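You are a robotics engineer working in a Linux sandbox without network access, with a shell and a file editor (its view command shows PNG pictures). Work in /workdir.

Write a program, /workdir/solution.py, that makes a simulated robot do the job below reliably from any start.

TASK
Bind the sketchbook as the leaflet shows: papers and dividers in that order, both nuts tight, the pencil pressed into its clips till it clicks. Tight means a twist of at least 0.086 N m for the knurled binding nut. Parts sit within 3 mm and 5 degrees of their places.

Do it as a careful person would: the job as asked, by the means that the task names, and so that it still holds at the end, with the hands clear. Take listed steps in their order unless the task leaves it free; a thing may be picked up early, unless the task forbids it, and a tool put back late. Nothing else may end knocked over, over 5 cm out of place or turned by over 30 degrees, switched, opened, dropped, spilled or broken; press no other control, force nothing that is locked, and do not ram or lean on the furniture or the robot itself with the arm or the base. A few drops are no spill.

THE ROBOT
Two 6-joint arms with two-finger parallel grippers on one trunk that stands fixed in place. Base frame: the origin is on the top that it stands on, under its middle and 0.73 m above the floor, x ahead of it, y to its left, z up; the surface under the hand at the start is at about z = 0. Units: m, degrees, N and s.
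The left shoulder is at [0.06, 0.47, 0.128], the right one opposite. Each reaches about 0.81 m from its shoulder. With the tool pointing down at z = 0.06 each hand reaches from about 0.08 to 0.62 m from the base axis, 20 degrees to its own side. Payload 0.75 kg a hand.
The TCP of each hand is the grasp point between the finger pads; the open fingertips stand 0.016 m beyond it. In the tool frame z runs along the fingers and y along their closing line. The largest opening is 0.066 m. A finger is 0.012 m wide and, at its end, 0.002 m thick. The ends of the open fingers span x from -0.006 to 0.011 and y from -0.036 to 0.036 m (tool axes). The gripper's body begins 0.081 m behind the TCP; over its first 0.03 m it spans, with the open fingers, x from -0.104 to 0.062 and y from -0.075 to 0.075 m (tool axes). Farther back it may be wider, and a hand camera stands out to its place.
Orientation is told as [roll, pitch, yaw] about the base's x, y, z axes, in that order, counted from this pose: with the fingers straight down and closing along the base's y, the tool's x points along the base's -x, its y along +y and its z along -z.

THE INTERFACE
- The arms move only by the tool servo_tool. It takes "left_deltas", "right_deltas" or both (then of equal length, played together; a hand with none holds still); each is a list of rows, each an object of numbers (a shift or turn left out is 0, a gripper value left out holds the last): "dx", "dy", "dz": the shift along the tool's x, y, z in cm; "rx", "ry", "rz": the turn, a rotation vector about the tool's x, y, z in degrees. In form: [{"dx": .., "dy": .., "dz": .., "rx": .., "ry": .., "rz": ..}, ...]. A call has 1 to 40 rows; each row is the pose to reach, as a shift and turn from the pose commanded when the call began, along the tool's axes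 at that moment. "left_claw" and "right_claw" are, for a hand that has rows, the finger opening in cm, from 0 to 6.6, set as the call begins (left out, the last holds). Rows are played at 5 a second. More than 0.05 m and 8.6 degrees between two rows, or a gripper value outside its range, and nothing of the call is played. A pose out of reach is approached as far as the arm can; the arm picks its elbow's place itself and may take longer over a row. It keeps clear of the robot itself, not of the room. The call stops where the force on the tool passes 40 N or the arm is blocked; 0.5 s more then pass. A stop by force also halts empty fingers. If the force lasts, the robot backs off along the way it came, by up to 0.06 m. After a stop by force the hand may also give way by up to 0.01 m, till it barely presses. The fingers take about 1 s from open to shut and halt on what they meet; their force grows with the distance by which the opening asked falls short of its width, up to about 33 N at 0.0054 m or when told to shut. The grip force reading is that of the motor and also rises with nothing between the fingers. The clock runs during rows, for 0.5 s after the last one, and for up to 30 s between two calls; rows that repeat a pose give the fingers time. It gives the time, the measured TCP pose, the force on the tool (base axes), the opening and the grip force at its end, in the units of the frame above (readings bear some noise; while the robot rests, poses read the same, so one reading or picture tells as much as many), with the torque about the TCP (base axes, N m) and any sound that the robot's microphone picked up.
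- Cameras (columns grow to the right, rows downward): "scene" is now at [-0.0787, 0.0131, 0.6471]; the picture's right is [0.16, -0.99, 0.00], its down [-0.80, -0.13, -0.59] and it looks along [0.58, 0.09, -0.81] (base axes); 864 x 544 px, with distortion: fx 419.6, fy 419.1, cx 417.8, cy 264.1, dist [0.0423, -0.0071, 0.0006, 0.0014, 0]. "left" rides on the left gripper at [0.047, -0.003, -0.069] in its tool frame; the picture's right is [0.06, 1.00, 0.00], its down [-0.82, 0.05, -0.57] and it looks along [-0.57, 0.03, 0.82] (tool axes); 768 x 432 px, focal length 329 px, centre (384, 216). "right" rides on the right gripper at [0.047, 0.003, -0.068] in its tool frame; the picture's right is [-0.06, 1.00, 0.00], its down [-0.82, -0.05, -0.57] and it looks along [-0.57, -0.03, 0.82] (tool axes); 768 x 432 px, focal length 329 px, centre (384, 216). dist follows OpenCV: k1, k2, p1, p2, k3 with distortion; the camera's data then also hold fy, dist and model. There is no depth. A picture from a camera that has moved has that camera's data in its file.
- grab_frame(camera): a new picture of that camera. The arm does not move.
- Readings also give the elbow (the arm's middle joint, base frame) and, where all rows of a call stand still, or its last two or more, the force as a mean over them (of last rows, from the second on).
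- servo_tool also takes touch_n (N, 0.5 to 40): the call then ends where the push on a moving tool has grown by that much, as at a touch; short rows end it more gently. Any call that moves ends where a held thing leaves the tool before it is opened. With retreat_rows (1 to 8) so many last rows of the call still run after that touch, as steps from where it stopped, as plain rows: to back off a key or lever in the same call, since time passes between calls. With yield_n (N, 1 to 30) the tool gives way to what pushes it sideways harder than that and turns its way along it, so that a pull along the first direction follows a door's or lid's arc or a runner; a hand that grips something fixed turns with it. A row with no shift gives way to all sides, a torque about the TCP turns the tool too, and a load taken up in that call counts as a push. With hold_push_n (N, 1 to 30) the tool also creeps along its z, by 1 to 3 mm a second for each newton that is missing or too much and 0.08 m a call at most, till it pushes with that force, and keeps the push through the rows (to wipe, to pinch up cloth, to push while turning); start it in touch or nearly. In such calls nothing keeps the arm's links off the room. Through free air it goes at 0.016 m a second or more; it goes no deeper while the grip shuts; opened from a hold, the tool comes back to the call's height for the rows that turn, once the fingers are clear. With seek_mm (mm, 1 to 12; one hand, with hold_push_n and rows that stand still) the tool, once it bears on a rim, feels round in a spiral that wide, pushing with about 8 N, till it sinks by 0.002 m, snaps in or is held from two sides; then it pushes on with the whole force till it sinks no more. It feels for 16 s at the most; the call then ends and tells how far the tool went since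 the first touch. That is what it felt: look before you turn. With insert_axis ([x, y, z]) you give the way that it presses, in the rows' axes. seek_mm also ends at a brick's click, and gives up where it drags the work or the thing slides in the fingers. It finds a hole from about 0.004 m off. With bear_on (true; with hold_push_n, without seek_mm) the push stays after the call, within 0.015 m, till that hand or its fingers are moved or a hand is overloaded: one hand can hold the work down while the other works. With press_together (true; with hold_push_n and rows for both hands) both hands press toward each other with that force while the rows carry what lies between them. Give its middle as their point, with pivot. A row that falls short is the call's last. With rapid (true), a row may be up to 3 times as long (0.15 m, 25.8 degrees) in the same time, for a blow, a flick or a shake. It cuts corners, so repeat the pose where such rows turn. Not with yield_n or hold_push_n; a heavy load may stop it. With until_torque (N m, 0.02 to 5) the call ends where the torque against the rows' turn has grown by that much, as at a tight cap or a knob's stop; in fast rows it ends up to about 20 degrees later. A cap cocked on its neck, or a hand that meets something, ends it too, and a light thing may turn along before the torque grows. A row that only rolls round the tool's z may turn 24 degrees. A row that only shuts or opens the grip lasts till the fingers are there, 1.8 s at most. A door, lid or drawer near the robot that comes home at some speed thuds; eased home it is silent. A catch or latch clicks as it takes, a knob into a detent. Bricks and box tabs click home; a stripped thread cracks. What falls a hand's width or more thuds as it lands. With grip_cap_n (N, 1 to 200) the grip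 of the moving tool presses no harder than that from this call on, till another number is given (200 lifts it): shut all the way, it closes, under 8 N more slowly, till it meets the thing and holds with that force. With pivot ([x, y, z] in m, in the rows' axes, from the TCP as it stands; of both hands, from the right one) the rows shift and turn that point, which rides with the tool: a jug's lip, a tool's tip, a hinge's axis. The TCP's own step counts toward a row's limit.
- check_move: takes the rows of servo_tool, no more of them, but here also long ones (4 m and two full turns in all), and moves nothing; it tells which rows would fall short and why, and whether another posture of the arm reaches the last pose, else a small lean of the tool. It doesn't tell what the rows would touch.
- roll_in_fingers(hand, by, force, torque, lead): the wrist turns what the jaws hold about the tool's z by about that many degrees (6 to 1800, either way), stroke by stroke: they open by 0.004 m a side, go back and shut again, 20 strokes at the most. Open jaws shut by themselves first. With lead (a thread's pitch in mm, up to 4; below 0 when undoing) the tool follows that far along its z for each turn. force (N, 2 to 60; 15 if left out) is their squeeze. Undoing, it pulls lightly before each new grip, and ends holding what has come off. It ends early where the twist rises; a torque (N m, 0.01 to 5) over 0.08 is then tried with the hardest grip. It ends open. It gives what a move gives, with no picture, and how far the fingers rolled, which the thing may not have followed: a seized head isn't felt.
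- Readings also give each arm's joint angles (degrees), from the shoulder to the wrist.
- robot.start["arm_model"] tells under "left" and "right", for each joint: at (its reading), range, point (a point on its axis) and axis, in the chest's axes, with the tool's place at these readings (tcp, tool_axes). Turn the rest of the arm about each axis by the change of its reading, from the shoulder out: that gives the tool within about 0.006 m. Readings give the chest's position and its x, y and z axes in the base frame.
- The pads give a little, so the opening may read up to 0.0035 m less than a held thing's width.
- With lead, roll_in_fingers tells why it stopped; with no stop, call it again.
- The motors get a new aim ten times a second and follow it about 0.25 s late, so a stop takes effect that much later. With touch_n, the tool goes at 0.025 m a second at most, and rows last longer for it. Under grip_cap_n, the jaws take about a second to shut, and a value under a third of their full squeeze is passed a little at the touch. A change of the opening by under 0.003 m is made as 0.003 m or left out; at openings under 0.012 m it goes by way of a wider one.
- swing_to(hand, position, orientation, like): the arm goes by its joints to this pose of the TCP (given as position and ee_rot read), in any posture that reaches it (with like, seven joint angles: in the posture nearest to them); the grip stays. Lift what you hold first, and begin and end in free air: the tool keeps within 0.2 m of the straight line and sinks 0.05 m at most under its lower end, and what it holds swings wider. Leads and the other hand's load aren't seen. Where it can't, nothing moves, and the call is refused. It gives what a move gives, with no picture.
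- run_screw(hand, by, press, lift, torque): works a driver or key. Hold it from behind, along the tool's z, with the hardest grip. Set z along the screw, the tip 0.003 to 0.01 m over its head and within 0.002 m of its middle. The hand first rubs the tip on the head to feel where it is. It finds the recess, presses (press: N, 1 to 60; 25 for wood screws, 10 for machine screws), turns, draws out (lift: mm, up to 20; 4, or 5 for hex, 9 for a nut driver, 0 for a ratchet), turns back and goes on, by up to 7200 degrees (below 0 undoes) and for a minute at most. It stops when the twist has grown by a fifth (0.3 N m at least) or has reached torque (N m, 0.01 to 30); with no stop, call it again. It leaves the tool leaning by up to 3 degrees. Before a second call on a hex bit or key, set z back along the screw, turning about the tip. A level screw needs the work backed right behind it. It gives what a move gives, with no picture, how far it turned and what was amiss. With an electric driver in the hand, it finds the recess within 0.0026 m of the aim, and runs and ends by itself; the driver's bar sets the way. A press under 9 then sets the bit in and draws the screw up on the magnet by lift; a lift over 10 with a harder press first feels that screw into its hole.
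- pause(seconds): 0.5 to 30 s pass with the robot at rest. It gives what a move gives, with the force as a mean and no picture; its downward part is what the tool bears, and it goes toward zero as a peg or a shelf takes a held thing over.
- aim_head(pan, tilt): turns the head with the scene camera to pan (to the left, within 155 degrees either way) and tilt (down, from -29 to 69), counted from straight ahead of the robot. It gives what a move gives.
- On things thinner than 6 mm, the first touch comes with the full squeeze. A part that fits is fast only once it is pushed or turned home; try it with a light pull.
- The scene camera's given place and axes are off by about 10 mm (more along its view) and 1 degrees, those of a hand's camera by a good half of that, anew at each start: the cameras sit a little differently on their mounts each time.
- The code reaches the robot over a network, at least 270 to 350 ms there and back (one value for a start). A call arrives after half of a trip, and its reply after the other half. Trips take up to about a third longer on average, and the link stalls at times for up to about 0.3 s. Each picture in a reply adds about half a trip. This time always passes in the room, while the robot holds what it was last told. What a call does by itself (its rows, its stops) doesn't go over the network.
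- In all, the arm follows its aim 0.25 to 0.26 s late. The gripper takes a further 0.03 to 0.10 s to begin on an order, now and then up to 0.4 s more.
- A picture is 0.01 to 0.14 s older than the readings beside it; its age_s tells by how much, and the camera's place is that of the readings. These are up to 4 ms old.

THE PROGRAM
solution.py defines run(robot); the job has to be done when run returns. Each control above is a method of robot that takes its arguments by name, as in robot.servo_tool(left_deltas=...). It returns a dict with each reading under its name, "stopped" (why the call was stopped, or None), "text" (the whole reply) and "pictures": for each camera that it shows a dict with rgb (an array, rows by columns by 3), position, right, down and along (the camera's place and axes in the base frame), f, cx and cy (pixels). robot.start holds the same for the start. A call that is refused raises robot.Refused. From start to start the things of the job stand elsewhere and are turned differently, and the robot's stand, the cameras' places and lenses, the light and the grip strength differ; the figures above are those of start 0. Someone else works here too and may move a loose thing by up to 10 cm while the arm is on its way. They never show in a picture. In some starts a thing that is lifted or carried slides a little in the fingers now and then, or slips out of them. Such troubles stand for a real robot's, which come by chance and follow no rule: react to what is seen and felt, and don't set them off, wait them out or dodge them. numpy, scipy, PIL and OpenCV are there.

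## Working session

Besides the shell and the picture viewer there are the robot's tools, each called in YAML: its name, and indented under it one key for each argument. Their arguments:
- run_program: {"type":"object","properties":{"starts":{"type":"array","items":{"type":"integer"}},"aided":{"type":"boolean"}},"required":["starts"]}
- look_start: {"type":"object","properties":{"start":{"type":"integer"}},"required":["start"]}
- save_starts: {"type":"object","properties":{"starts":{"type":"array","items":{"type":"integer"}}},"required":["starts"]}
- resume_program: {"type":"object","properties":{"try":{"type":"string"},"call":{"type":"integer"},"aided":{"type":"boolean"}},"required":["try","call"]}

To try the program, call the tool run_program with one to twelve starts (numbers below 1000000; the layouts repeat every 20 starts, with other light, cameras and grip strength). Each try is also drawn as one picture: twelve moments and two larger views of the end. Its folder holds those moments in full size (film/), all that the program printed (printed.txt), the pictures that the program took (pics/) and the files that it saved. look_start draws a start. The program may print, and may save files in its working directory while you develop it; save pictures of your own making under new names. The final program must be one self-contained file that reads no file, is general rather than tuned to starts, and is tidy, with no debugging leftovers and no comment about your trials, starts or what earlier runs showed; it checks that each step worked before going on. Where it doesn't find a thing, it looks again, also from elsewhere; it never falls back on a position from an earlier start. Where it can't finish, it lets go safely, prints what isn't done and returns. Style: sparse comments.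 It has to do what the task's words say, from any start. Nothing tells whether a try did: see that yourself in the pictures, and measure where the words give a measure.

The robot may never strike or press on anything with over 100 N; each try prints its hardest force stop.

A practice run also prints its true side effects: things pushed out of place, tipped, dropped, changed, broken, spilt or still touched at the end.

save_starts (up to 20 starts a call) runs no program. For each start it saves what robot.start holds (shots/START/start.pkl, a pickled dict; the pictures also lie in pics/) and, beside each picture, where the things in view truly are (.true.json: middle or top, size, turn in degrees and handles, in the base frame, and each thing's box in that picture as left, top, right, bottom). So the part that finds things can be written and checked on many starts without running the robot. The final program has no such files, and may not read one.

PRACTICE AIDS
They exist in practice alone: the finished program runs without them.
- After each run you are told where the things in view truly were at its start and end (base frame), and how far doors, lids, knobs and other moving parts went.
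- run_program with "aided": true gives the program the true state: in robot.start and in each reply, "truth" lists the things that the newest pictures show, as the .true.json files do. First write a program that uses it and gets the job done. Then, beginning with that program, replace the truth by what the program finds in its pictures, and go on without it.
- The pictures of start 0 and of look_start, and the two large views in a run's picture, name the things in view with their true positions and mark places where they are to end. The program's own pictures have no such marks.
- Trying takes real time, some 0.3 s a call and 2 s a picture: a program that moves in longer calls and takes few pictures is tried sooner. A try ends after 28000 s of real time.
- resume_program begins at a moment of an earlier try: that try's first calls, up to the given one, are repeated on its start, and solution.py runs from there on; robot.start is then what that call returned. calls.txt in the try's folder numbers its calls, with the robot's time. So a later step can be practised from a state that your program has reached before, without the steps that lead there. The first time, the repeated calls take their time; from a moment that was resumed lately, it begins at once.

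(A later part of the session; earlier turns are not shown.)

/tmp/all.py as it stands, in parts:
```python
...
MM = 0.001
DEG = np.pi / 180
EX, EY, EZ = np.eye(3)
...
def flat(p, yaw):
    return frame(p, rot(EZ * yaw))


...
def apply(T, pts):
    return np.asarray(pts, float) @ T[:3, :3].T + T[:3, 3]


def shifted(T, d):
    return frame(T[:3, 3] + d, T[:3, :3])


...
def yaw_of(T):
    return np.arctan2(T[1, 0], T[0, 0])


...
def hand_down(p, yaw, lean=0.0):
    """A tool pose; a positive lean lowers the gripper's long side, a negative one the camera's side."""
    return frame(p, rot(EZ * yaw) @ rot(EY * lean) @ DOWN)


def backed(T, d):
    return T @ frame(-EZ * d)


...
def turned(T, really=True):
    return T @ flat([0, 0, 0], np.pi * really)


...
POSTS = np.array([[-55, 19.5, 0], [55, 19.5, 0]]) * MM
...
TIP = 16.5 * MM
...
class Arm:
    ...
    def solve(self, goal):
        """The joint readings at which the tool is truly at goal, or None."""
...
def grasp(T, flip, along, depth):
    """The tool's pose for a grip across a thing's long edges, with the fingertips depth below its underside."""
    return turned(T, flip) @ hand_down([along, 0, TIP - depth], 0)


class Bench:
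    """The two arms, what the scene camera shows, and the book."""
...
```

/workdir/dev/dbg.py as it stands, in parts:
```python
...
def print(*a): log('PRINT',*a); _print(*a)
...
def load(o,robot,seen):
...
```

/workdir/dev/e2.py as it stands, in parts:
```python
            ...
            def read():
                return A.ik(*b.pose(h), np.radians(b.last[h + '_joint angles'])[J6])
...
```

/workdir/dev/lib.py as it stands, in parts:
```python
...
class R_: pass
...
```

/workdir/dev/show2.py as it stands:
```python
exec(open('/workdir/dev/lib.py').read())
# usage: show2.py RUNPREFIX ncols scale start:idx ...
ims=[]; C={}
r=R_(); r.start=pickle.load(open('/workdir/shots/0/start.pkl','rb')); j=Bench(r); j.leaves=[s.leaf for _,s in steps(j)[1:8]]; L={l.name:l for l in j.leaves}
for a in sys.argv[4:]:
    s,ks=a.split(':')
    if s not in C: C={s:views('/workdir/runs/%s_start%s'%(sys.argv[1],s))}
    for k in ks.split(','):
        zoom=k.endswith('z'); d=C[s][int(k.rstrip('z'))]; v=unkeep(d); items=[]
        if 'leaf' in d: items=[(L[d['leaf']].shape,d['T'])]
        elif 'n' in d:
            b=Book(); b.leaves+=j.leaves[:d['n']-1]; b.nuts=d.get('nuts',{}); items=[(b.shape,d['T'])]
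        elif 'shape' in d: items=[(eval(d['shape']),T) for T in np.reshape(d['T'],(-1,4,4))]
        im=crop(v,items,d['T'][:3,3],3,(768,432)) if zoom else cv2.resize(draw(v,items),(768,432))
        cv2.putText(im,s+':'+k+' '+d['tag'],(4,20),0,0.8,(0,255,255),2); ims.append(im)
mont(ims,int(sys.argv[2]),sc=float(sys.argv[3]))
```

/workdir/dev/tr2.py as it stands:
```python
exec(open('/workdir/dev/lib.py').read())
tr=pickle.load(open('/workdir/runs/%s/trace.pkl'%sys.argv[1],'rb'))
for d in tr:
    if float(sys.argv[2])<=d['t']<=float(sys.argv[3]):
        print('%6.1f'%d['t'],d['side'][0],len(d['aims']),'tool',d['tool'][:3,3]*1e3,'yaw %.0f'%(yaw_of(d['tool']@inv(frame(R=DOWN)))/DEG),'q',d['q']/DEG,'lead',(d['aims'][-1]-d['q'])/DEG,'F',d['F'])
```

```bash
cd /workdir && for s in 34; do echo == $s; sed -n '/MARK fitting the left/,/MARK fitting the right/p' runs/040_start$s/log.txt | cut -c1-200 | head -58; done; python dev/show2.py 040 4 0.6 27:77,78,79,80,85,94,95,96 39:66,74,75,76 34:74,75,76,81
```

```text
== 34
 652 11.0m #70 MARK fitting the left nut call 326
 675 11.5m #74 sightings 0.64[509.5 329.1 10.9] 0.49[555.8 148.6 10.3] 0.48[485.7 239.3 10.3] 0.44[216.8 130.8 28.3] 0.44[457.6 240.0 28.3] 0.42[520.5 157.6 28.3] 0.42[562.2 252.5 10.9] 0.39[175.5 -65
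 684 11.6m #74   inspect 0.79 [507.3 324.9 8.50] 0.00 0.00
 691 11.7m #75   inspect 0.80 [506.6 325.6 8.50] 0.00 0.00
 691 11.7m #76   grip [-180.0 12.0] 1.28 0.07
 695 11.8m #76   take 0.68 0.84 [-0.12 1.16 0.11 0.00 0.00 -0.09]
 718 12.1m #77   at [-4.61 0.16 -0.72 -0.15 1.21 0.34]
 720 12.1m #77   seized nut 19.20 33.20
 737 12.4m #77   turned 12.00 12.00 0.00 [-1.62 1.65 0.07 -0.10 -0.16 -0.52]
 747 12.6m #79   inspect 0.79 [121.1 198.9 8.50] 0.00 0.00
 754 12.7m #80   inspect 0.76 [121.1 198.9 8.50] 0.00 0.00
 754 12.7m #81   grip [-75.0 0.00] 0.01 0.00
 761 12.7m #81   take 0.67 0.82 [0.63 -0.31 -0.14 0.05 0.04 1.00]
 772 12.9m #82   at [-0.86 0.45 0.03 -0.32 0.14 0.36]
 774 12.9m #82   seized nut 19.20 33.00
 782 13.0m #82   nut held 1.00 [0.06 -0.11 10.5] 0.38
 782 13.0m #83   posts [0.00 0.97] 0.88 [-1.10 -1.50 -1.33 0.13 -0.09 -0.02]
 794 13.4m #84   sunk [-1.15 1.35 -4.46]
 797 14.0m #84   wiggled [-0.28 2.90 -4.44]
 804 14.2m #84   nut on 0.59 0.85 [217.1 1.86 52.7]
 804 14.2m #85 MARK fitting the right nut call 398
```

View /workdir/v/a.png

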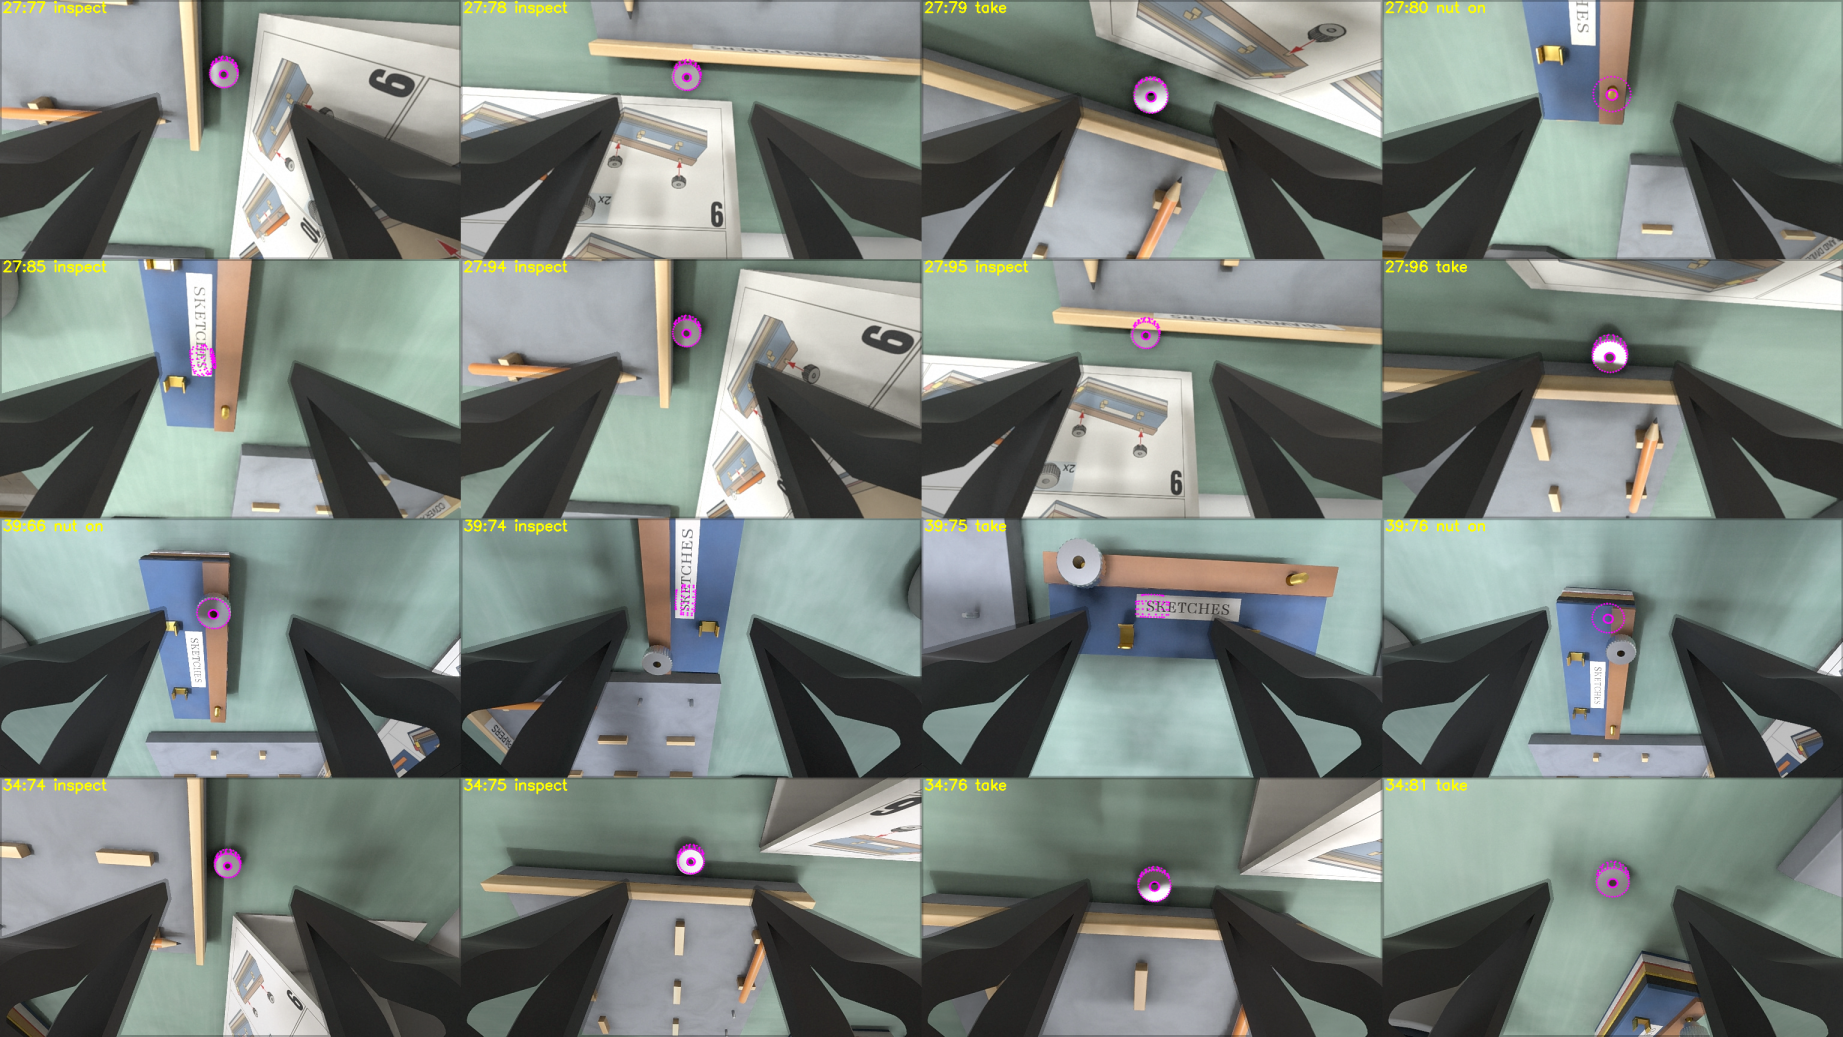

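```bash
cd /workdir && cat > dev/k4.py <<'E'
exec(open('/workdir/dev/lib.py').read())
r=R_(); r.start=pickle.load(open('/workdir/shots/0/start.pkl','rb')); b=Bench(r)
print(np.degrees(b.left.limits))
def poses(B):
    out={}
    for arm in b.arms:
        s=arm.side[0]; end=turned(B,arm.sign>0); goal=backed(end@hand_down([70*MM,0,22*MM],0,30*DEG),TIP)
        out['H' if s=='l' else 'h']=(arm,[goal,shifted(goal,EZ*.07)])
        out['V' if s=='l' else 'v']=(arm,[grasp(B,arm is b.right,-0.055,-0.1),grasp(B,arm is b.right,0,0)])
    out['N']=(b.left,[hand_down(apply(B,POSTS[1]+[0.01,0,0.1]),yaw_of(B))])
    out['P']=(b.left,[hand_down(apply(B,[0.05,-0.015,0.11]),yaw_of(B))])
    return out
for yaw in (-90,-105,-75):
    print(yaw)
    for x in np.arange(0.13,0.31,0.02):
        row=''
        for y in np.arange(0.11,-0.07,-0.015):
            bad=''
            for k,(arm,Ts) in poses(flat([x,y,0],yaw*DEG)).items():
                arm.q=arm.solve(hand_down([0.3,0.3*arm.sign,0.15],-arm.sign*90*DEG))
                if any(arm.solve(T) is None for T in Ts): bad+=k
            row+='%-5s'%(bad or '.')
        print('%.2f'%x,row)
    print('    ',''.join('%-5d'%round(y*1e3) for y in np.arange(0.11,-0.07,-0.015)))
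E
python dev/k4.py; python dev/show2.py 040 3 0.8 27:0,1 28:0 17:0 34:0 13:0
```

```text
[[-175.  175.]
 [-104.   70.]
 [   2.  178.]
 [-175.  175.]
 [-105.  126.]
 [-175.  175.]]
-90
0.13 .    .    .    .    .    .    .    .    .    .    .    N    
0.15 .    .    .    .    .    .    .    .    .    .    N    NP   
0.17 .    .    .    .    .    .    .    .    .    .    N    NP   
0.19 .    .    .    .    .    .    .    .    .    .    N    NP   
0.21 v    .    .    .    .    .    .    .    .    N    N    NP   
0.23 v    .    .    .    .    .    .    .    .    N    NP   NP   
0.25 v    .    .    .    .    .    .    .    N    N    NP   NP   
0.27 v    v    .    .    .    .    .    .    N    N    NP   NP   
0.29 v    v    .    .    .    .    .    N    N    NP   NP   NP   
     110  95   80   65   50   35   20   5    -10  -25  -40  -55  
-105
0.13 .    .    .    .    .    .    .    .    .    .    N    N    
0.15 .    .    .    .    .    .    .    .    .    .    N    N    
0.17 .    .    .    .    .    h    h    h    h    h    hN   hN   
0.19 h    h    h    h    h    h    h    h    h    h    hN   N    
0.21 hv   h    h    h    h    h    h    h    .    N    N    NP   
0.23 hv   h    h    h    .    .    .    .    .    N    N    NP   
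0.25 hv   .    .    .    .    .    .    .    .    N    N    NP   
0.27 v    v    .    .    .    .    .    .    N    N    NP   NP   
0.29 v    v    .    .    .    .    .    .    N    N    NP   NP   
     110  95   80   65   50   35   20   5    -10  -25  -40  -55  
-75
0.13 .    .    .    .    .    .    .    .    .    .    .    NP   
0.15 H    H    H    .    .    .    .    .    .    .    .    NP   
0.17 H    H    H    H    H    H    H    H    H    H    N    NP   
0.19 .    .    .    .    H    H    H    H    H    H    HN   HNP  
0.21 v    .    .    .    .    .    .    .    H    HN   HNP  HNP  
0.23 v    .    .    .    .    .    .    .    .    N    NP   NP   
0.25 v    .    .    .    .    .    .    .    N    NP   NP   NP   
0.27 v    v    .    .    .    .    .    .    N    NP   NP   NP   
0.29 v    v    .    .    .    .    .    N    NP   NP   NP   NP   
     110  95   80   65   50   35   20   5    -10  -25  -40  -55  
```

View /workdir/v/a.png

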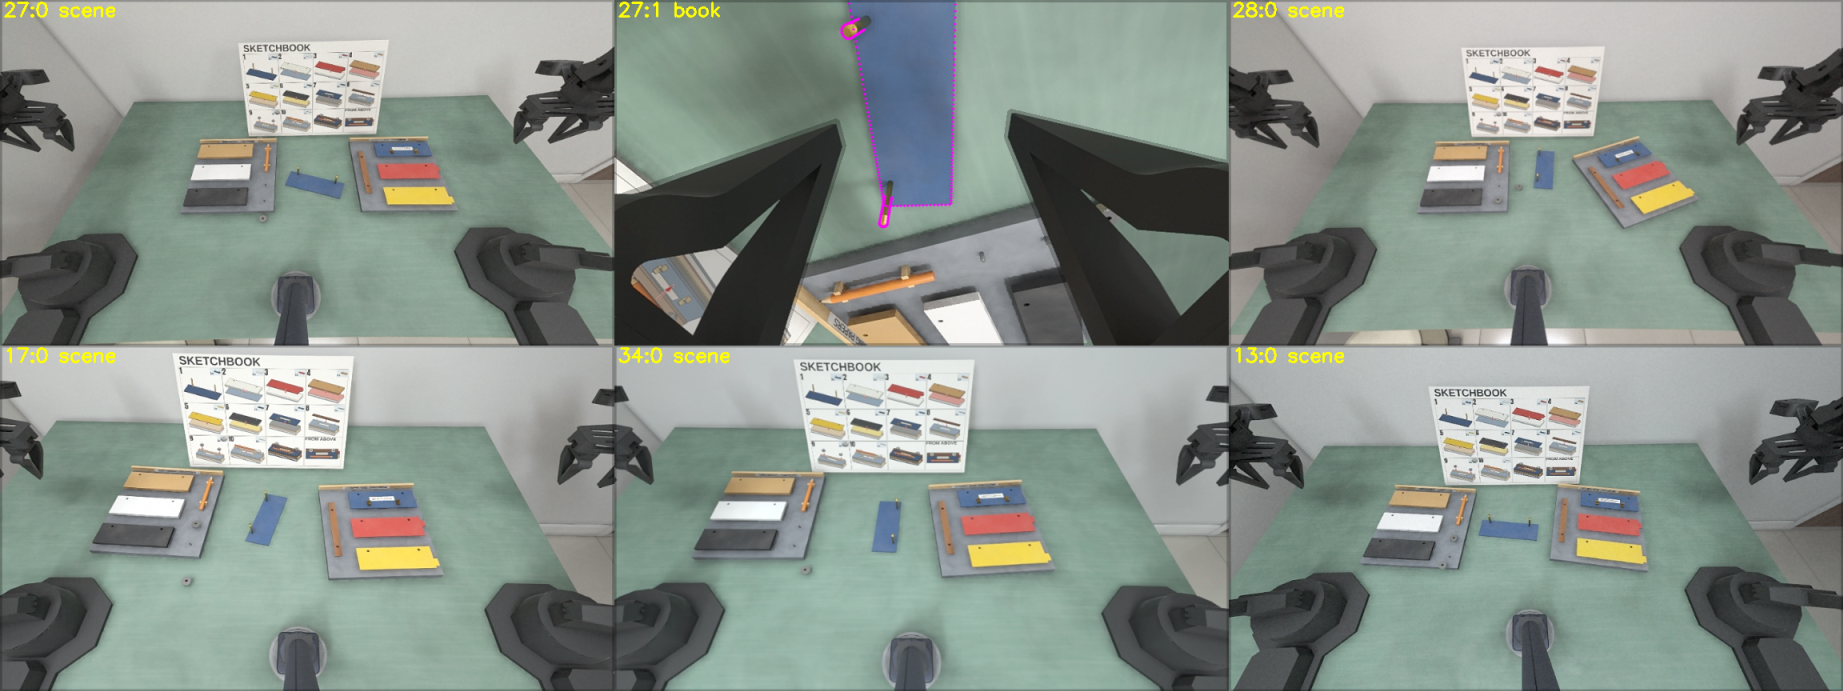

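```bash
cd /workdir && sed -n '/MARK stacking the yellow/,$p' runs/040_start38/log.txt | cut -c1-190 | head -50; for s in 16 30; do echo == $s; grep -B12 -A16 'does not lie flat' runs/040_start$s/log.txt | cut -c1-190; done
```

```text
 339  5.6m #39 MARK stacking the yellow divider call 171
 339  5.6m #39 spot black block 0.74 [220.0 345.0 34.0] -92.00
 346  5.7m #39 black block 0.71 0.65 0.96 False [0.71 0.02] [7.33 11.1 8.90 4.79 0.02 -2.53] 34.90
 349  5.7m #40 black block 0.63 0.79 0.99 True [1.15 0.02] [0.59 4.67 -1.89 -4.26 -0.38 0.61] 26.00
 359  5.8m #41 at [-0.08 0.28 -0.22 0.16 0.00 0.15]
 361  5.8m #41   seized black block 55.20 16.70
 367  6.0m #41   held 0.92 [-0.22 0.13 -2.44 -0.45 0.83 0.12]
 367  6.0m #42   posts [0.71 0.81] 0.94 [0.88 1.46 0.80 -0.18 -0.26 -0.62]
 376  6.1m #43   lined [0.07 0.14 2.48 0.06 0.68 3.77]
 378  6.2m #43   held 0.99 [0.00 -0.00 0.04 0.00 0.02 -0.02]
 378  6.2m #44   seen [-0.73 -0.34 -3.81 -0.74 0.21 -3.73]
 382  6.4m #44   lowered [0.07 0.05 -19.3 0.07 -0.32 -19.4]
 389  6.5m #44   lies 0.82 [0.96 0.81] [1.55 1.36 5.67 1.54 1.45 4.70]
 389  6.5m #45 PRINT stacking the black block: the black block does not lie flat on the stack
 403  6.7m #45   lies 0.82 [0.92 0.79] [1.65 1.30 5.94 1.65 1.53 5.13]
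 414  6.8m #46 leaflet 474.00
 414  6.8m #47 spot black block 0.41 [105.0 510.0 34.0] -68.00
 420  6.8m #47 black block 0.50 0.28 0.28 True [0.02 0.03] [-5.71 36.4 1.84 -0.97 -0.05 11.0] 26.00
 420  6.8m #48 PRINT stacking the black block: the black block is not where it was
 438  7.0m #48 leaflet 474.00
 438  7.0m #49 spot black block 0.40 [65.0 -385.0 34.0] -180.00
 444  7.1m #49 black block 0.32 0.23 0.21 True [0.01 0.01] [-5.11 -54.7 0.32 -3.73 1.29 -4.58] 26.00
 444  7.1m #50 PRINT stacking the black block: the black block is not where it was
 456  7.2m #50 STOP stopped in row 3 (left hand): the force on the tool passed its limit at 40 N (the readings are from after the stop); the commanded pose is now the measured one
 463  7.3m #50 leaflet 474.00
 463  7.3m #51 spot black block 0.40 [105.0 510.0 34.0] -68.00
 469  7.4m #51 black block 0.51 0.31 0.34 True [0.02 0.03] [-4.28 34.2 -0.09 -0.36 -0.67 11.9] 26.00
 469  7.4m #52 PRINT stacking the black block: the black block is not where it was
 489  7.6m #52 leaflet 474.00
 489  7.6m #53 spot black block 0.42 [105.0 512.5 34.0] -68.00
 496  7.6m #53 black block 0.49 0.35 0.29 False [0.02 0.03] [-6.26 35.1 5.50 1.11 -0.10 11.5] 31.50
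 496  7.6m #54 PRINT stacking the black block: the black block is not where it was
 514  7.8m #54 PRINT not done: stacking the black block, stacking the front cover, stacking the spine strip, fitting the left nut, fitting the right nut, running the left nut down, running t
wall Tue Dec 29 10:29:58 2026 Tue Dec 29 10:37:46 2026
== 16
 224  3.2m #27 brown block 0.97 1.00 1.00 True [1.34 0.01] [0.65 -0.91 0.54 0.46 0.27 -0.06] 26.00
 239  3.3m #28 at [-1.04 -0.47 0.32 -0.01 0.53 -0.01]
 241  3.4m #28   seized brown block 55.20 19.40
 248  3.5m #28   held 1.00 [-0.64 1.19 -1.13 0.07 0.32 0.70]
 248  3.5m #29   posts [0.90 0.96] 0.85 [1.33 -0.89 0.32 -0.07 -0.49 -0.73]
 254  3.6m #30   lined [0.60 0.20 2.72 0.59 -0.29 3.89]
 256  3.7m #30   held 0.99 [0.01 0.01 0.31 0.03 0.70 -0.05]
 256  3.7m #31   seen [0.83 0.23 0.35 0.83 -0.17 -0.20]
 259  3.9m #31   held 0.98 [-0.02 0.02 -0.19 -0.08 -0.40 -0.03]
 259  3.9m #32   seen [0.62 -0.85 -4.60 0.62 -1.07 -4.94]
 263  4.1m #32   lowered [-0.26 0.29 -31.1 -0.26 0.38 -31.8]
 271  4.2m #32   lies 0.89 [0.99 0.99] [0.65 1.12 10.6 0.61 2.03 7.71]
 271  4.2m #33 PRINT stacking the brown block: the brown block does not lie flat on the stack
 285  4.4m #33   lies 0.95 [0.99 1.00] [-0.83 0.85 11.5 -0.86 1.89 8.93]
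 296  4.5m #34 leaflet 528.00
 296  4.5m #35 spot brown block 0.51 [207.5 5.00 34.0] -88.00
 304  4.6m #35 brown block 0.86 0.95 0.76 False [1.05 0.01] [5.07 -0.32 -5.01 1.57 -9.34 -1.61] 20.99
 307  4.6m #36 brown block 0.81 0.91 0.80 False [1.14 0.02] [-0.21 -0.85 0.47 0.02 -0.08 -0.03] 21.46
 320  4.7m #37 at [1.20 1.27 0.59 -0.13 -0.26 -0.15]
 321  4.8m #37   seized brown block 55.20 17.70
 325  4.9m #37   held 1.00 [-0.24 -0.82 -0.28 0.00 0.04 -0.55]
 325  4.9m #38   posts [0.92 0.95] 0.81 [-0.10 0.67 0.06 -0.38 -0.43 0.73]
 335  5.1m #39   lined [0.87 0.51 4.10 0.86 0.46 5.50]
 337  5.2m #39   held 1.00 [0.03 -0.02 0.28 -0.03 0.69 0.05]
 337  5.2m #40   seen [1.02 0.86 0.47 1.02 0.51 -0.05]
 340  5.4m #40   held 1.00 [-0.01 -0.00 -0.10 -0.07 -0.20 -0.01]
 340  5.4m #41   seen [1.49 -0.35 -4.82 1.49 0.02 -5.51]
 345  5.6m #41   lowered [-0.02 -0.21 -32.3 -0.02 -0.36 -32.6]
 352  5.8m #41   lies 0.96 [0.99 0.99] [-0.57 0.07 1.42 -0.57 0.01 0.91]
== 30
 108  1.3m #14 white block 0.69 1.00 1.00 True [1.64 0.01] [-0.56 -0.77 0.54 0.68 -0.11 -0.09] 26.00
 117  1.4m #15 at [-0.73 -0.30 -0.23 -0.02 0.24 -0.22]
 119  1.5m #15   seized white block 55.20 18.80
 125  1.6m #15   held 1.00 [-0.38 0.57 -0.35 -0.03 0.68 0.51]
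 125  1.6m #16   posts [0.92 0.96] 0.81 [0.05 0.76 0.65 -0.03 0.09 -0.24]
 133  1.7m #17   lined [0.75 0.64 3.54 0.75 0.52 4.63]
 135  1.7m #17   held 1.00 [0.08 0.01 0.35 0.03 0.88 -0.06]
 135  1.7m #18   seen [0.05 0.15 -0.04 0.03 0.12 -1.59]
 138  1.8m #18   held 1.00 [0.01 0.01 0.02 -0.06 0.05 -0.00]
 138  1.8m #19   seen [-0.42 -0.70 -4.12 -0.45 -0.57 -6.74]
 143  1.9m #19   lowered [-0.48 0.77 -43.2 -0.48 0.23 -43.0]
 151  2.0m #19   lies 0.94 [1.00 0.90] [-0.80 5.68 1.77 -0.87 1.92 0.99]
 151  2.0m #20 PRINT stacking the white block: the white block does not lie flat on the stack
 164  2.1m #20   lies 0.94 [1.00 0.82] [-0.94 5.57 1.72 -1.00 1.92 1.07]
 172  2.2m #21 leaflet 474.00
 172  2.2m #22 spot white block 0.55 [177.5 42.5 34.0] -92.00
 179  2.3m #22 white block 0.76 0.74 0.74 True [0.01 0.00] [11.8 30.3 -20.4 0.16 -0.08 0.15] 0.00
 182  2.3m #23 white block 0.57 0.83 0.83 True [0.34 0.04] [-2.02 -29.1 5.16 0.53 -0.05 -0.20] 0.00
 185  2.3m #24 white block 0.79 0.94 0.95 True [0.42 0.01] [0.51 1.67 5.22 0.37 -0.41 0.10] 0.00
 188  2.4m #25 white block 0.76 0.93 0.93 True [0.39 0.01] [-0.09 -0.22 5.17 0.24 -0.45 -0.03] 0.00
 202  2.5m #26 at [-0.36 0.47 -1.77 -0.03 -0.14 -0.03]
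 204  2.6m #26   seized white block 55.50 19.00
 208  2.7m #26   held 0.94 [-0.71 0.20 -5.26 -0.25 0.26 0.50]
 208  2.7m #27   posts [0.44 0.00] 0.49 [-5.58 -14.1 0.04 -0.16 0.10 -1.06]
 216  2.8m #28   lined [0.55 -0.03 3.18 0.55 -0.37 4.06]
 218  2.8m #28   held 0.94 [0.00 -0.00 0.00 -0.01 0.02 -0.00]
 218  2.8m #29   seen [-0.75 -0.27 -3.49 -0.75 -0.45 -4.18]
 222  2.9m #29   lowered [0.18 1.00 -40.9 0.18 0.81 -40.6]
 230  3.0m #29   lies 0.95 [1.00 0.90] [-0.58 1.71 1.94 -0.59 1.73 1.20]
```

```bash
cd /workdir && python dev/show2.py 040 3 0.8 38:43,44,46,47,49 16:32,35 30:19,26; grep -h '  lies' runs/040_*/log.txt | awk '{$1="";$2="";$3=""; print}' | tr -d '[]' | awk '{print $7,$10,$6,$9}' | sort -n | awk '{printf "%s/%s(y %s %s)  ", $1,$2,$3,$4} END {print ""}' | cut -c1-3000
```

```text
-1.96/-3.48(y 1.22 1.22)  -1.77/-3.75(y -0.08 0.45)  -1.63/-4.03(y 0.91 1.16)  -1.55/-2.47(y 0.81 0.97)  -1.05/-2.42(y 0.81 0.77)  -1.02/-2.66(y 0.25 0.85)  -0.89/-0.98(y 0.13 0.43)  -0.83/-3.62(y 1.52 1.95)  -0.60/-1.18(y -0.25 -0.69)  -0.46/0.98(y 0.21 -0.48)  -0.44/-0.32(y 0.58 -0.35)  -0.33/-2.83(y 0.31 0.68)  -0.18/-0.16(y 0.54 0.15)  -0.04/0.41(y 0.60 0.15)  -0.02/0.13(y -2.27 -2.87)  -0.01/-0.14(y -0.70 -0.29)  0.03/-2.51(y 0.27 0.43)  0.10/0.32(y 0.09 -0.10)  0.11/1.15(y 0.07 -0.64)  0.19/-0.07(y -0.10 -0.18)  0.22/0.21(y 0.28 0.31)  0.22/0.25(y 1.22 1.23)  0.24/0.45(y 1.22 0.78)  0.37/0.43(y -0.24 -0.08)  0.37/0.79(y -0.18 0.21)  0.40/-0.55(y 0.15 0.15)  0.47/-1.50(y -0.80 -0.31)  0.47/0.42(y -0.38 -0.13)  0.52/0.32(y 1.42 1.33)  0.52/0.61(y 0.93 0.96)  0.53/0.93(y -0.01 -0.09)  0.55/0.86(y 0.83 0.82)  0.57/0.38(y 0.26 0.86)  0.66/1.20(y 0.14 0.14)  0.68/1.04(y 2.75 2.36)  0.73/0.39(y -0.37 -0.28)  0.78/1.42(y 0.10 0.24)  0.81/0.51(y -0.65 -0.68)  0.82/0.37(y 1.27 0.98)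  0.83/0.51(y -1.13 -0.47)  0.89/0.63(y 0.27 0.54)  0.89/1.11(y 0.55 0.37)  0.90/1.01(y 1.03 0.71)  0.90/1.49(y 0.74 0.81)  0.95/0.87(y -0.32 0.12)  0.95/1.16(y 1.63 1.03)  0.97/0.54(y 0.97 1.02)  0.97/0.77(y 1.57 0.96)  0.97/1.38(y 0.19 0.19)  0.98/1.15(y -0.48 -0.57)  1.01/0.66(y 0.73 0.63)  1.02/1.23(y 1.18 1.33)  1.04/0.74(y 0.35 1.07)  1.04/0.98(y 0.53 0.95)  1.06/0.63(y -0.14 -0.17)  1.06/0.73(y 1.58 1.82)  1.12/1.65(y 0.39 -0.09)  1.17/0.61(y -0.99 0.01)  1.20/0.69(y 0.76 1.19)  1.26/1.96(y -0.24 -0.63)  1.33/0.81(y 3.56 0.88)  1.37/0.86(y 4.22 0.19)  1.39/0.93(y -0.05 -0.22)  1.40/0.86(y -0.82 -0.83)  1.42/0.91(y 0.07 0.01)  1.47/0.93(y 4.50 4.22)  1.51/1.19(y 0.59 1.20)  1.53/1.22(y -0.67 -0.46)  1.58/0.91(y 0.32 0.39)  1.63/1.01(y 0.26 0.25)  1.66/1.10(y 0.31 0.98)  1.67/1.14(y 0.90 0.77)  1.69/1.21(y 0.52 0.79)  1.71/1.10(y 2.93 1.94)  1.72/1.07(y 5.57 1.92)  1.77/0.99(y 5.68 1.92)  1.84/1.12(y 3.13 1.61)  1.85/1.19(y -0.02 0.18)  1.90/1.21(y -0.04 -0.60)  1.94/1.20(y -0.84 -0.65)  1.94/1.20(y 1.71 1.73)  2.05/1.47(y -0.49 0.36)  2.09/1.51(y -0.17 0.06)  2.35/1.96(y 0.42 1.12)  2.62/1.68(y 3.44 2.52)  5.67/4.70(y 1.36 1.45)  5.94/5.13(y 1.30 1.53)  10.6/7.71(y 1.12 2.03)  11.5/8.93(y 0.85 1.89)  
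```

View /workdir/v/a.png

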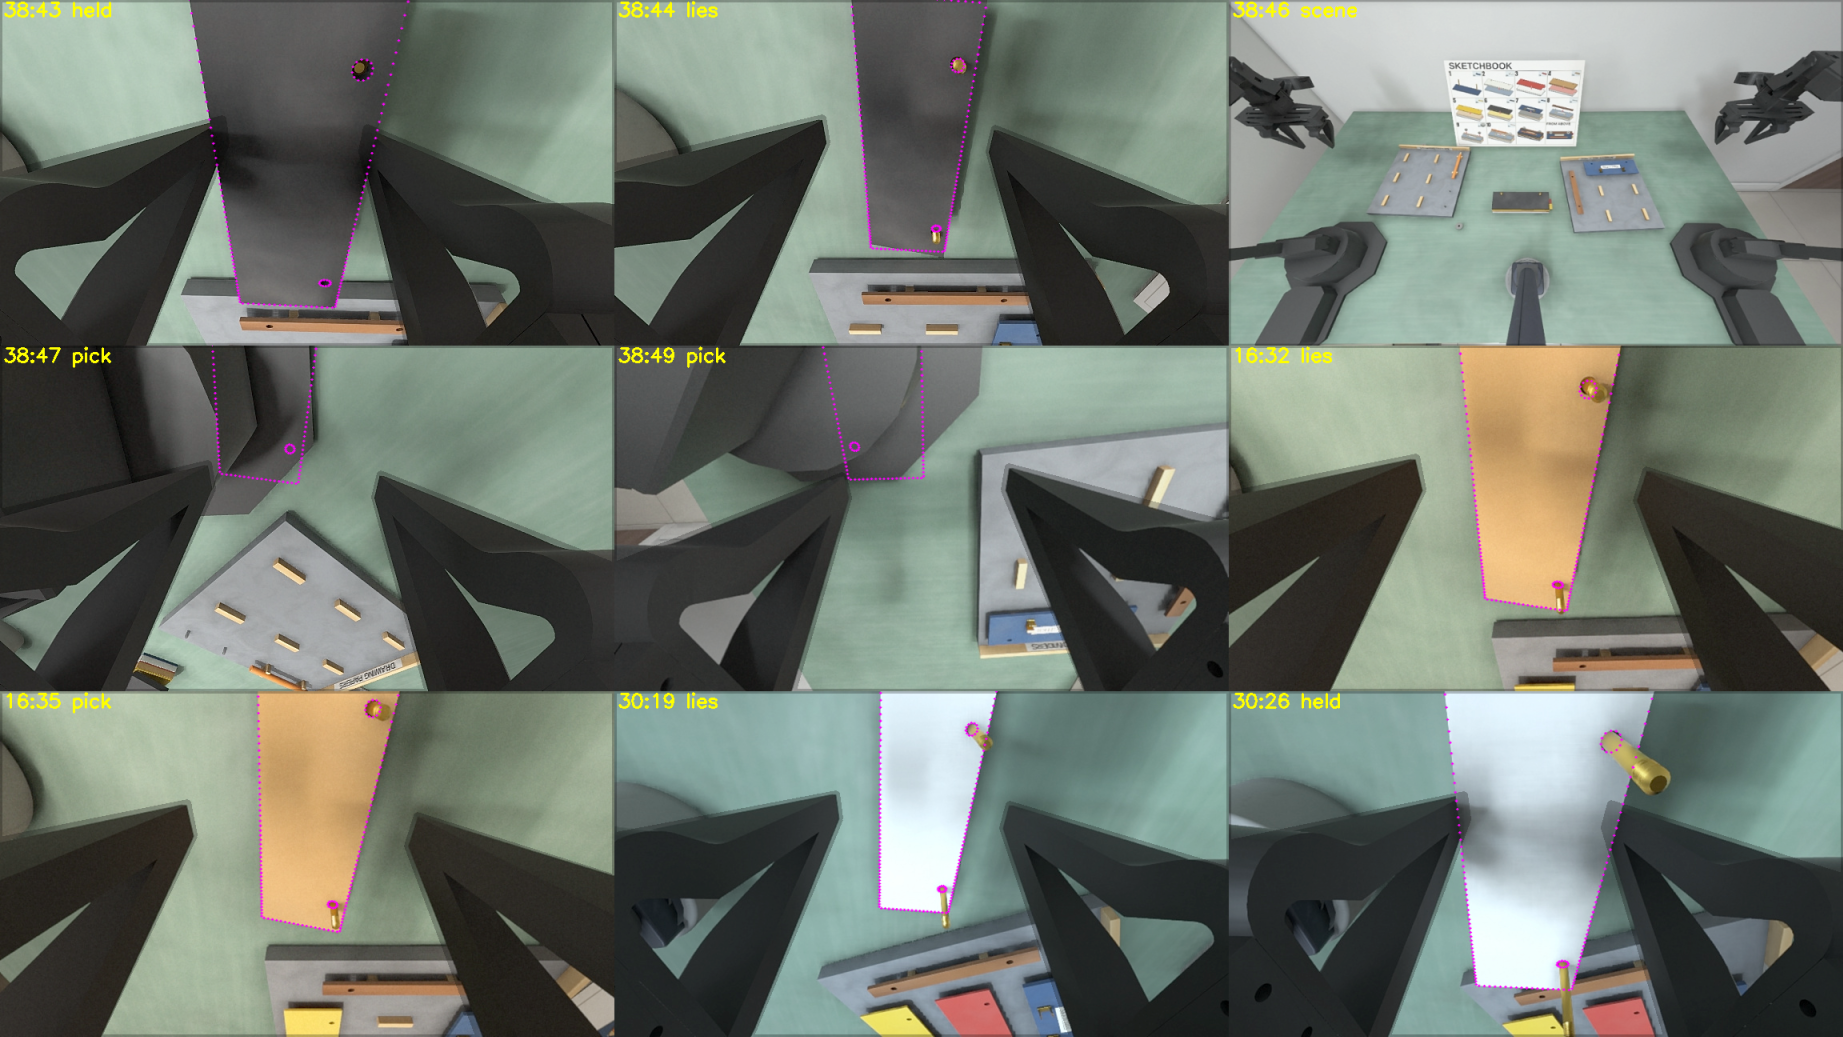

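```bash
cd /workdir && for s in 17 28 15; do sed -n '/MARK running the left/,$p' runs/040_start$s/log.txt | cut -c1-150 | head -14; echo; done; python dev/tr2.py 040_start13 884 896; python dev/tr2.py 040_start17 735 770 | grep ' r '; python dev/show2.py 040 4 0.6 13:95,97,98,99 17:85,87,88,89
```

```text
 752 17.2m #85 MARK running the left nut down call 376
 763 17.3m #86 book 0.72 0.78 [-3.91 1.67 0.23 -0.06 -0.95 -1.69] [0.23 -0.31 -0.05 1.89 1.40 3.66]
 772 17.4m #86   nut on 0.67 0.97 [211.2 7.15 52.6]
 781 17.6m #87   nut on 0.67 0.97 [211.1 5.89 52.3]
 781 17.6m #88     off [0.40 -1.06 1.39]
 787 17.9m #88     spun 0.13 19.50 [210.9 3.19 60.6] []
 792 18.3m #88   nut on 0.13 0.28 [210.4 2.64 53.2]
 792 18.3m #89 PRINT running the right nut down: the nut is not between the fingers
 814 18.5m #90 book 0.63 0.68 [-17.3 -24.9 -1.95 0.77 -0.20 -11.9] [0.23 -0.31 -0.05 1.89 1.40 3.66]
 820 18.6m #90   nut on 0.66 0.92 [182.7 -21.9 52.4]
 832 18.7m #91   nut on 0.63 0.98 [182.3 -22.8 51.2]
 832 18.7m #92     off [-0.37 -0.96 -0.68]
 837 19.0m #92     spun 0.14 19.50 [182.7 -21.5 62.2] []
 842 19.1m #92   nut on 0.70 0.93 [182.2 -22.8 50.5]

 795 19.1m #87 MARK running the left nut down call 392
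 806 19.2m #88 book 0.56 0.49 [11.5 3.13 4.17 -1.75 -0.40 16.2] [0.10 -0.08 0.37 -0.98 0.41 0.17]
 816 19.3m #88   nut on 0.54 0.63 [217.1 -24.4 52.9]
 825 19.4m #89   nut on 0.46 0.38 [219.5 -19.7 53.2]
 825 19.4m #90 PRINT running the right nut down: the nut is not between the fingers
 847 19.6m #91 book 0.76 0.57 [0.42 2.32 1.74 -1.53 -0.22 0.96] [0.10 -0.08 0.37 -0.98 0.41 0.17]
 853 19.7m #91   nut on 0.59 0.53 [218.2 -24.9 53.6]
 863 19.8m #92   nut on 0.46 0.43 [221.0 -18.5 52.0]
 863 19.8m #93 PRINT running the right nut down: the nut is not between the fingers
 885 20.0m #94 book 0.78 0.58 [0.50 0.09 1.48 -1.28 -0.30 -0.09] [0.10 -0.08 0.37 -0.98 0.41 0.17]
 891 20.1m #94   nut on 0.58 0.62 [218.2 -25.9 51.4]
 900 20.1m #95   nut on 0.43 0.40 [219.0 -20.3 52.5]
 900 20.1m #96 PRINT running the right nut down: the nut is not between the fingers
 922 20.3m #97 book 0.77 0.61 [-0.34 -0.45 1.84 -1.68 0.07 0.12] [0.10 -0.08 0.37 -0.98 0.41 0.17]

 814 19.9m #91 MARK running the left nut down call 414
 825 20.0m #92 book 0.77 0.75 [-1.26 6.57 1.51 -1.44 0.27 0.02] [0.21 -0.01 0.06 -0.84 -0.77 0.70]
 833 20.1m #92   nut on 0.58 0.63 [209.3 -20.6 52.2]
 844 20.2m #93   nut on 0.49 0.50 [210.1 -16.7 52.9]
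 844 20.2m #94 PRINT running the right nut down: the nut is not between the fingers
 866 20.5m #95 book 0.77 0.70 [0.68 -2.20 2.60 -0.53 -0.46 -0.06] [0.21 -0.01 0.06 -0.84 -0.77 0.70]
 872 20.5m #95   nut on 0.56 0.62 [209.0 -21.4 52.9]
 884 20.7m #96   nut on 0.46 0.47 [210.5 -16.7 52.9]
 884 20.7m #97 PRINT running the right nut down: the nut is not between the fingers
 906 20.9m #98 book 0.76 0.69 [-0.27 0.37 2.44 -0.72 -0.26 0.03] [0.21 -0.01 0.06 -0.84 -0.77 0.70]
 912 21.0m #98   nut on 0.61 0.67 [209.1 -20.8 52.1]
 921 21.1m #99   nut on 0.47 0.47 [209.7 -17.8 52.2]
 921 21.1m #100 PRINT running the right nut down: the nut is not between the fingers
 943 21.3m #101 book 0.76 0.75 [-0.13 1.46 1.60 -1.52 0.29 -0.03] [0.21 -0.01 0.06 -0.84 -0.77 0.70]

 884.1 r 9 tool [219.4   12.82  61.92] yaw -119 q [  69.24   35.66   69.22    3.46   78.02 -170.23] lead [-0.02 -2.33  0.02 -0.2  -0.16 -0.77] F [-2.6, -5.2, -4.2]
 886.3 r 4 tool [222.88  10.79  61.7 ] yaw -119 q [  68.8    35.65   69.27    3.45   78.11 -170.76] lead [-0.18 -3.79  0.88 -0.18 -0.7   0.09] F [8.3, 23.0, -1.5]
 890.7 r 17 tool [222.83   9.39  60.58] yaw -100 q [ 68.76  35.52  69.72   3.43  77.9  170.08] lead [-0.04 -0.61 -0.02 -0.03  0.06  0.92] F [-5.2, -13.5, 4.4]
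 895.1 r 17 tool [223.16  10.16  57.51] yaw -119 q [  68.7    36.06   69.38    3.56   77.95 -170.2 ] lead [-0.03 -2.82  0.29 -0.19 -0.21 -0.8 ] F [1.1, 2.9, -3.0]
 761.0 r 25 tool [196.59   4.51 117.09] yaw 89 q [ 74.88  29.39  69.5   -1.67  80.36 -19.49] lead [ 0.14 -0.24 -0.98 -0.08  0.21 -0.2 ] F [-4.9, -19.0, -4.2]
 762.8 r 5 tool [196.28   4.21 117.59] yaw 89 q [ 74.92  29.37  69.44  -1.71  80.54 -19.45] lead [-0.08 -1.33 -0.49  0.05 -0.05 -0.08] F [0.6, 1.4, -1.0]
 769.8 r 5 tool [211.72   3.79  95.64] yaw 88 q [ 73.3   30.73  71.41  -1.97  76.69 -19.49] lead [-0.24  0.34 -1.1  -0.05  0.33 -0.04] F [1.0, 3.5, 5.5]
```

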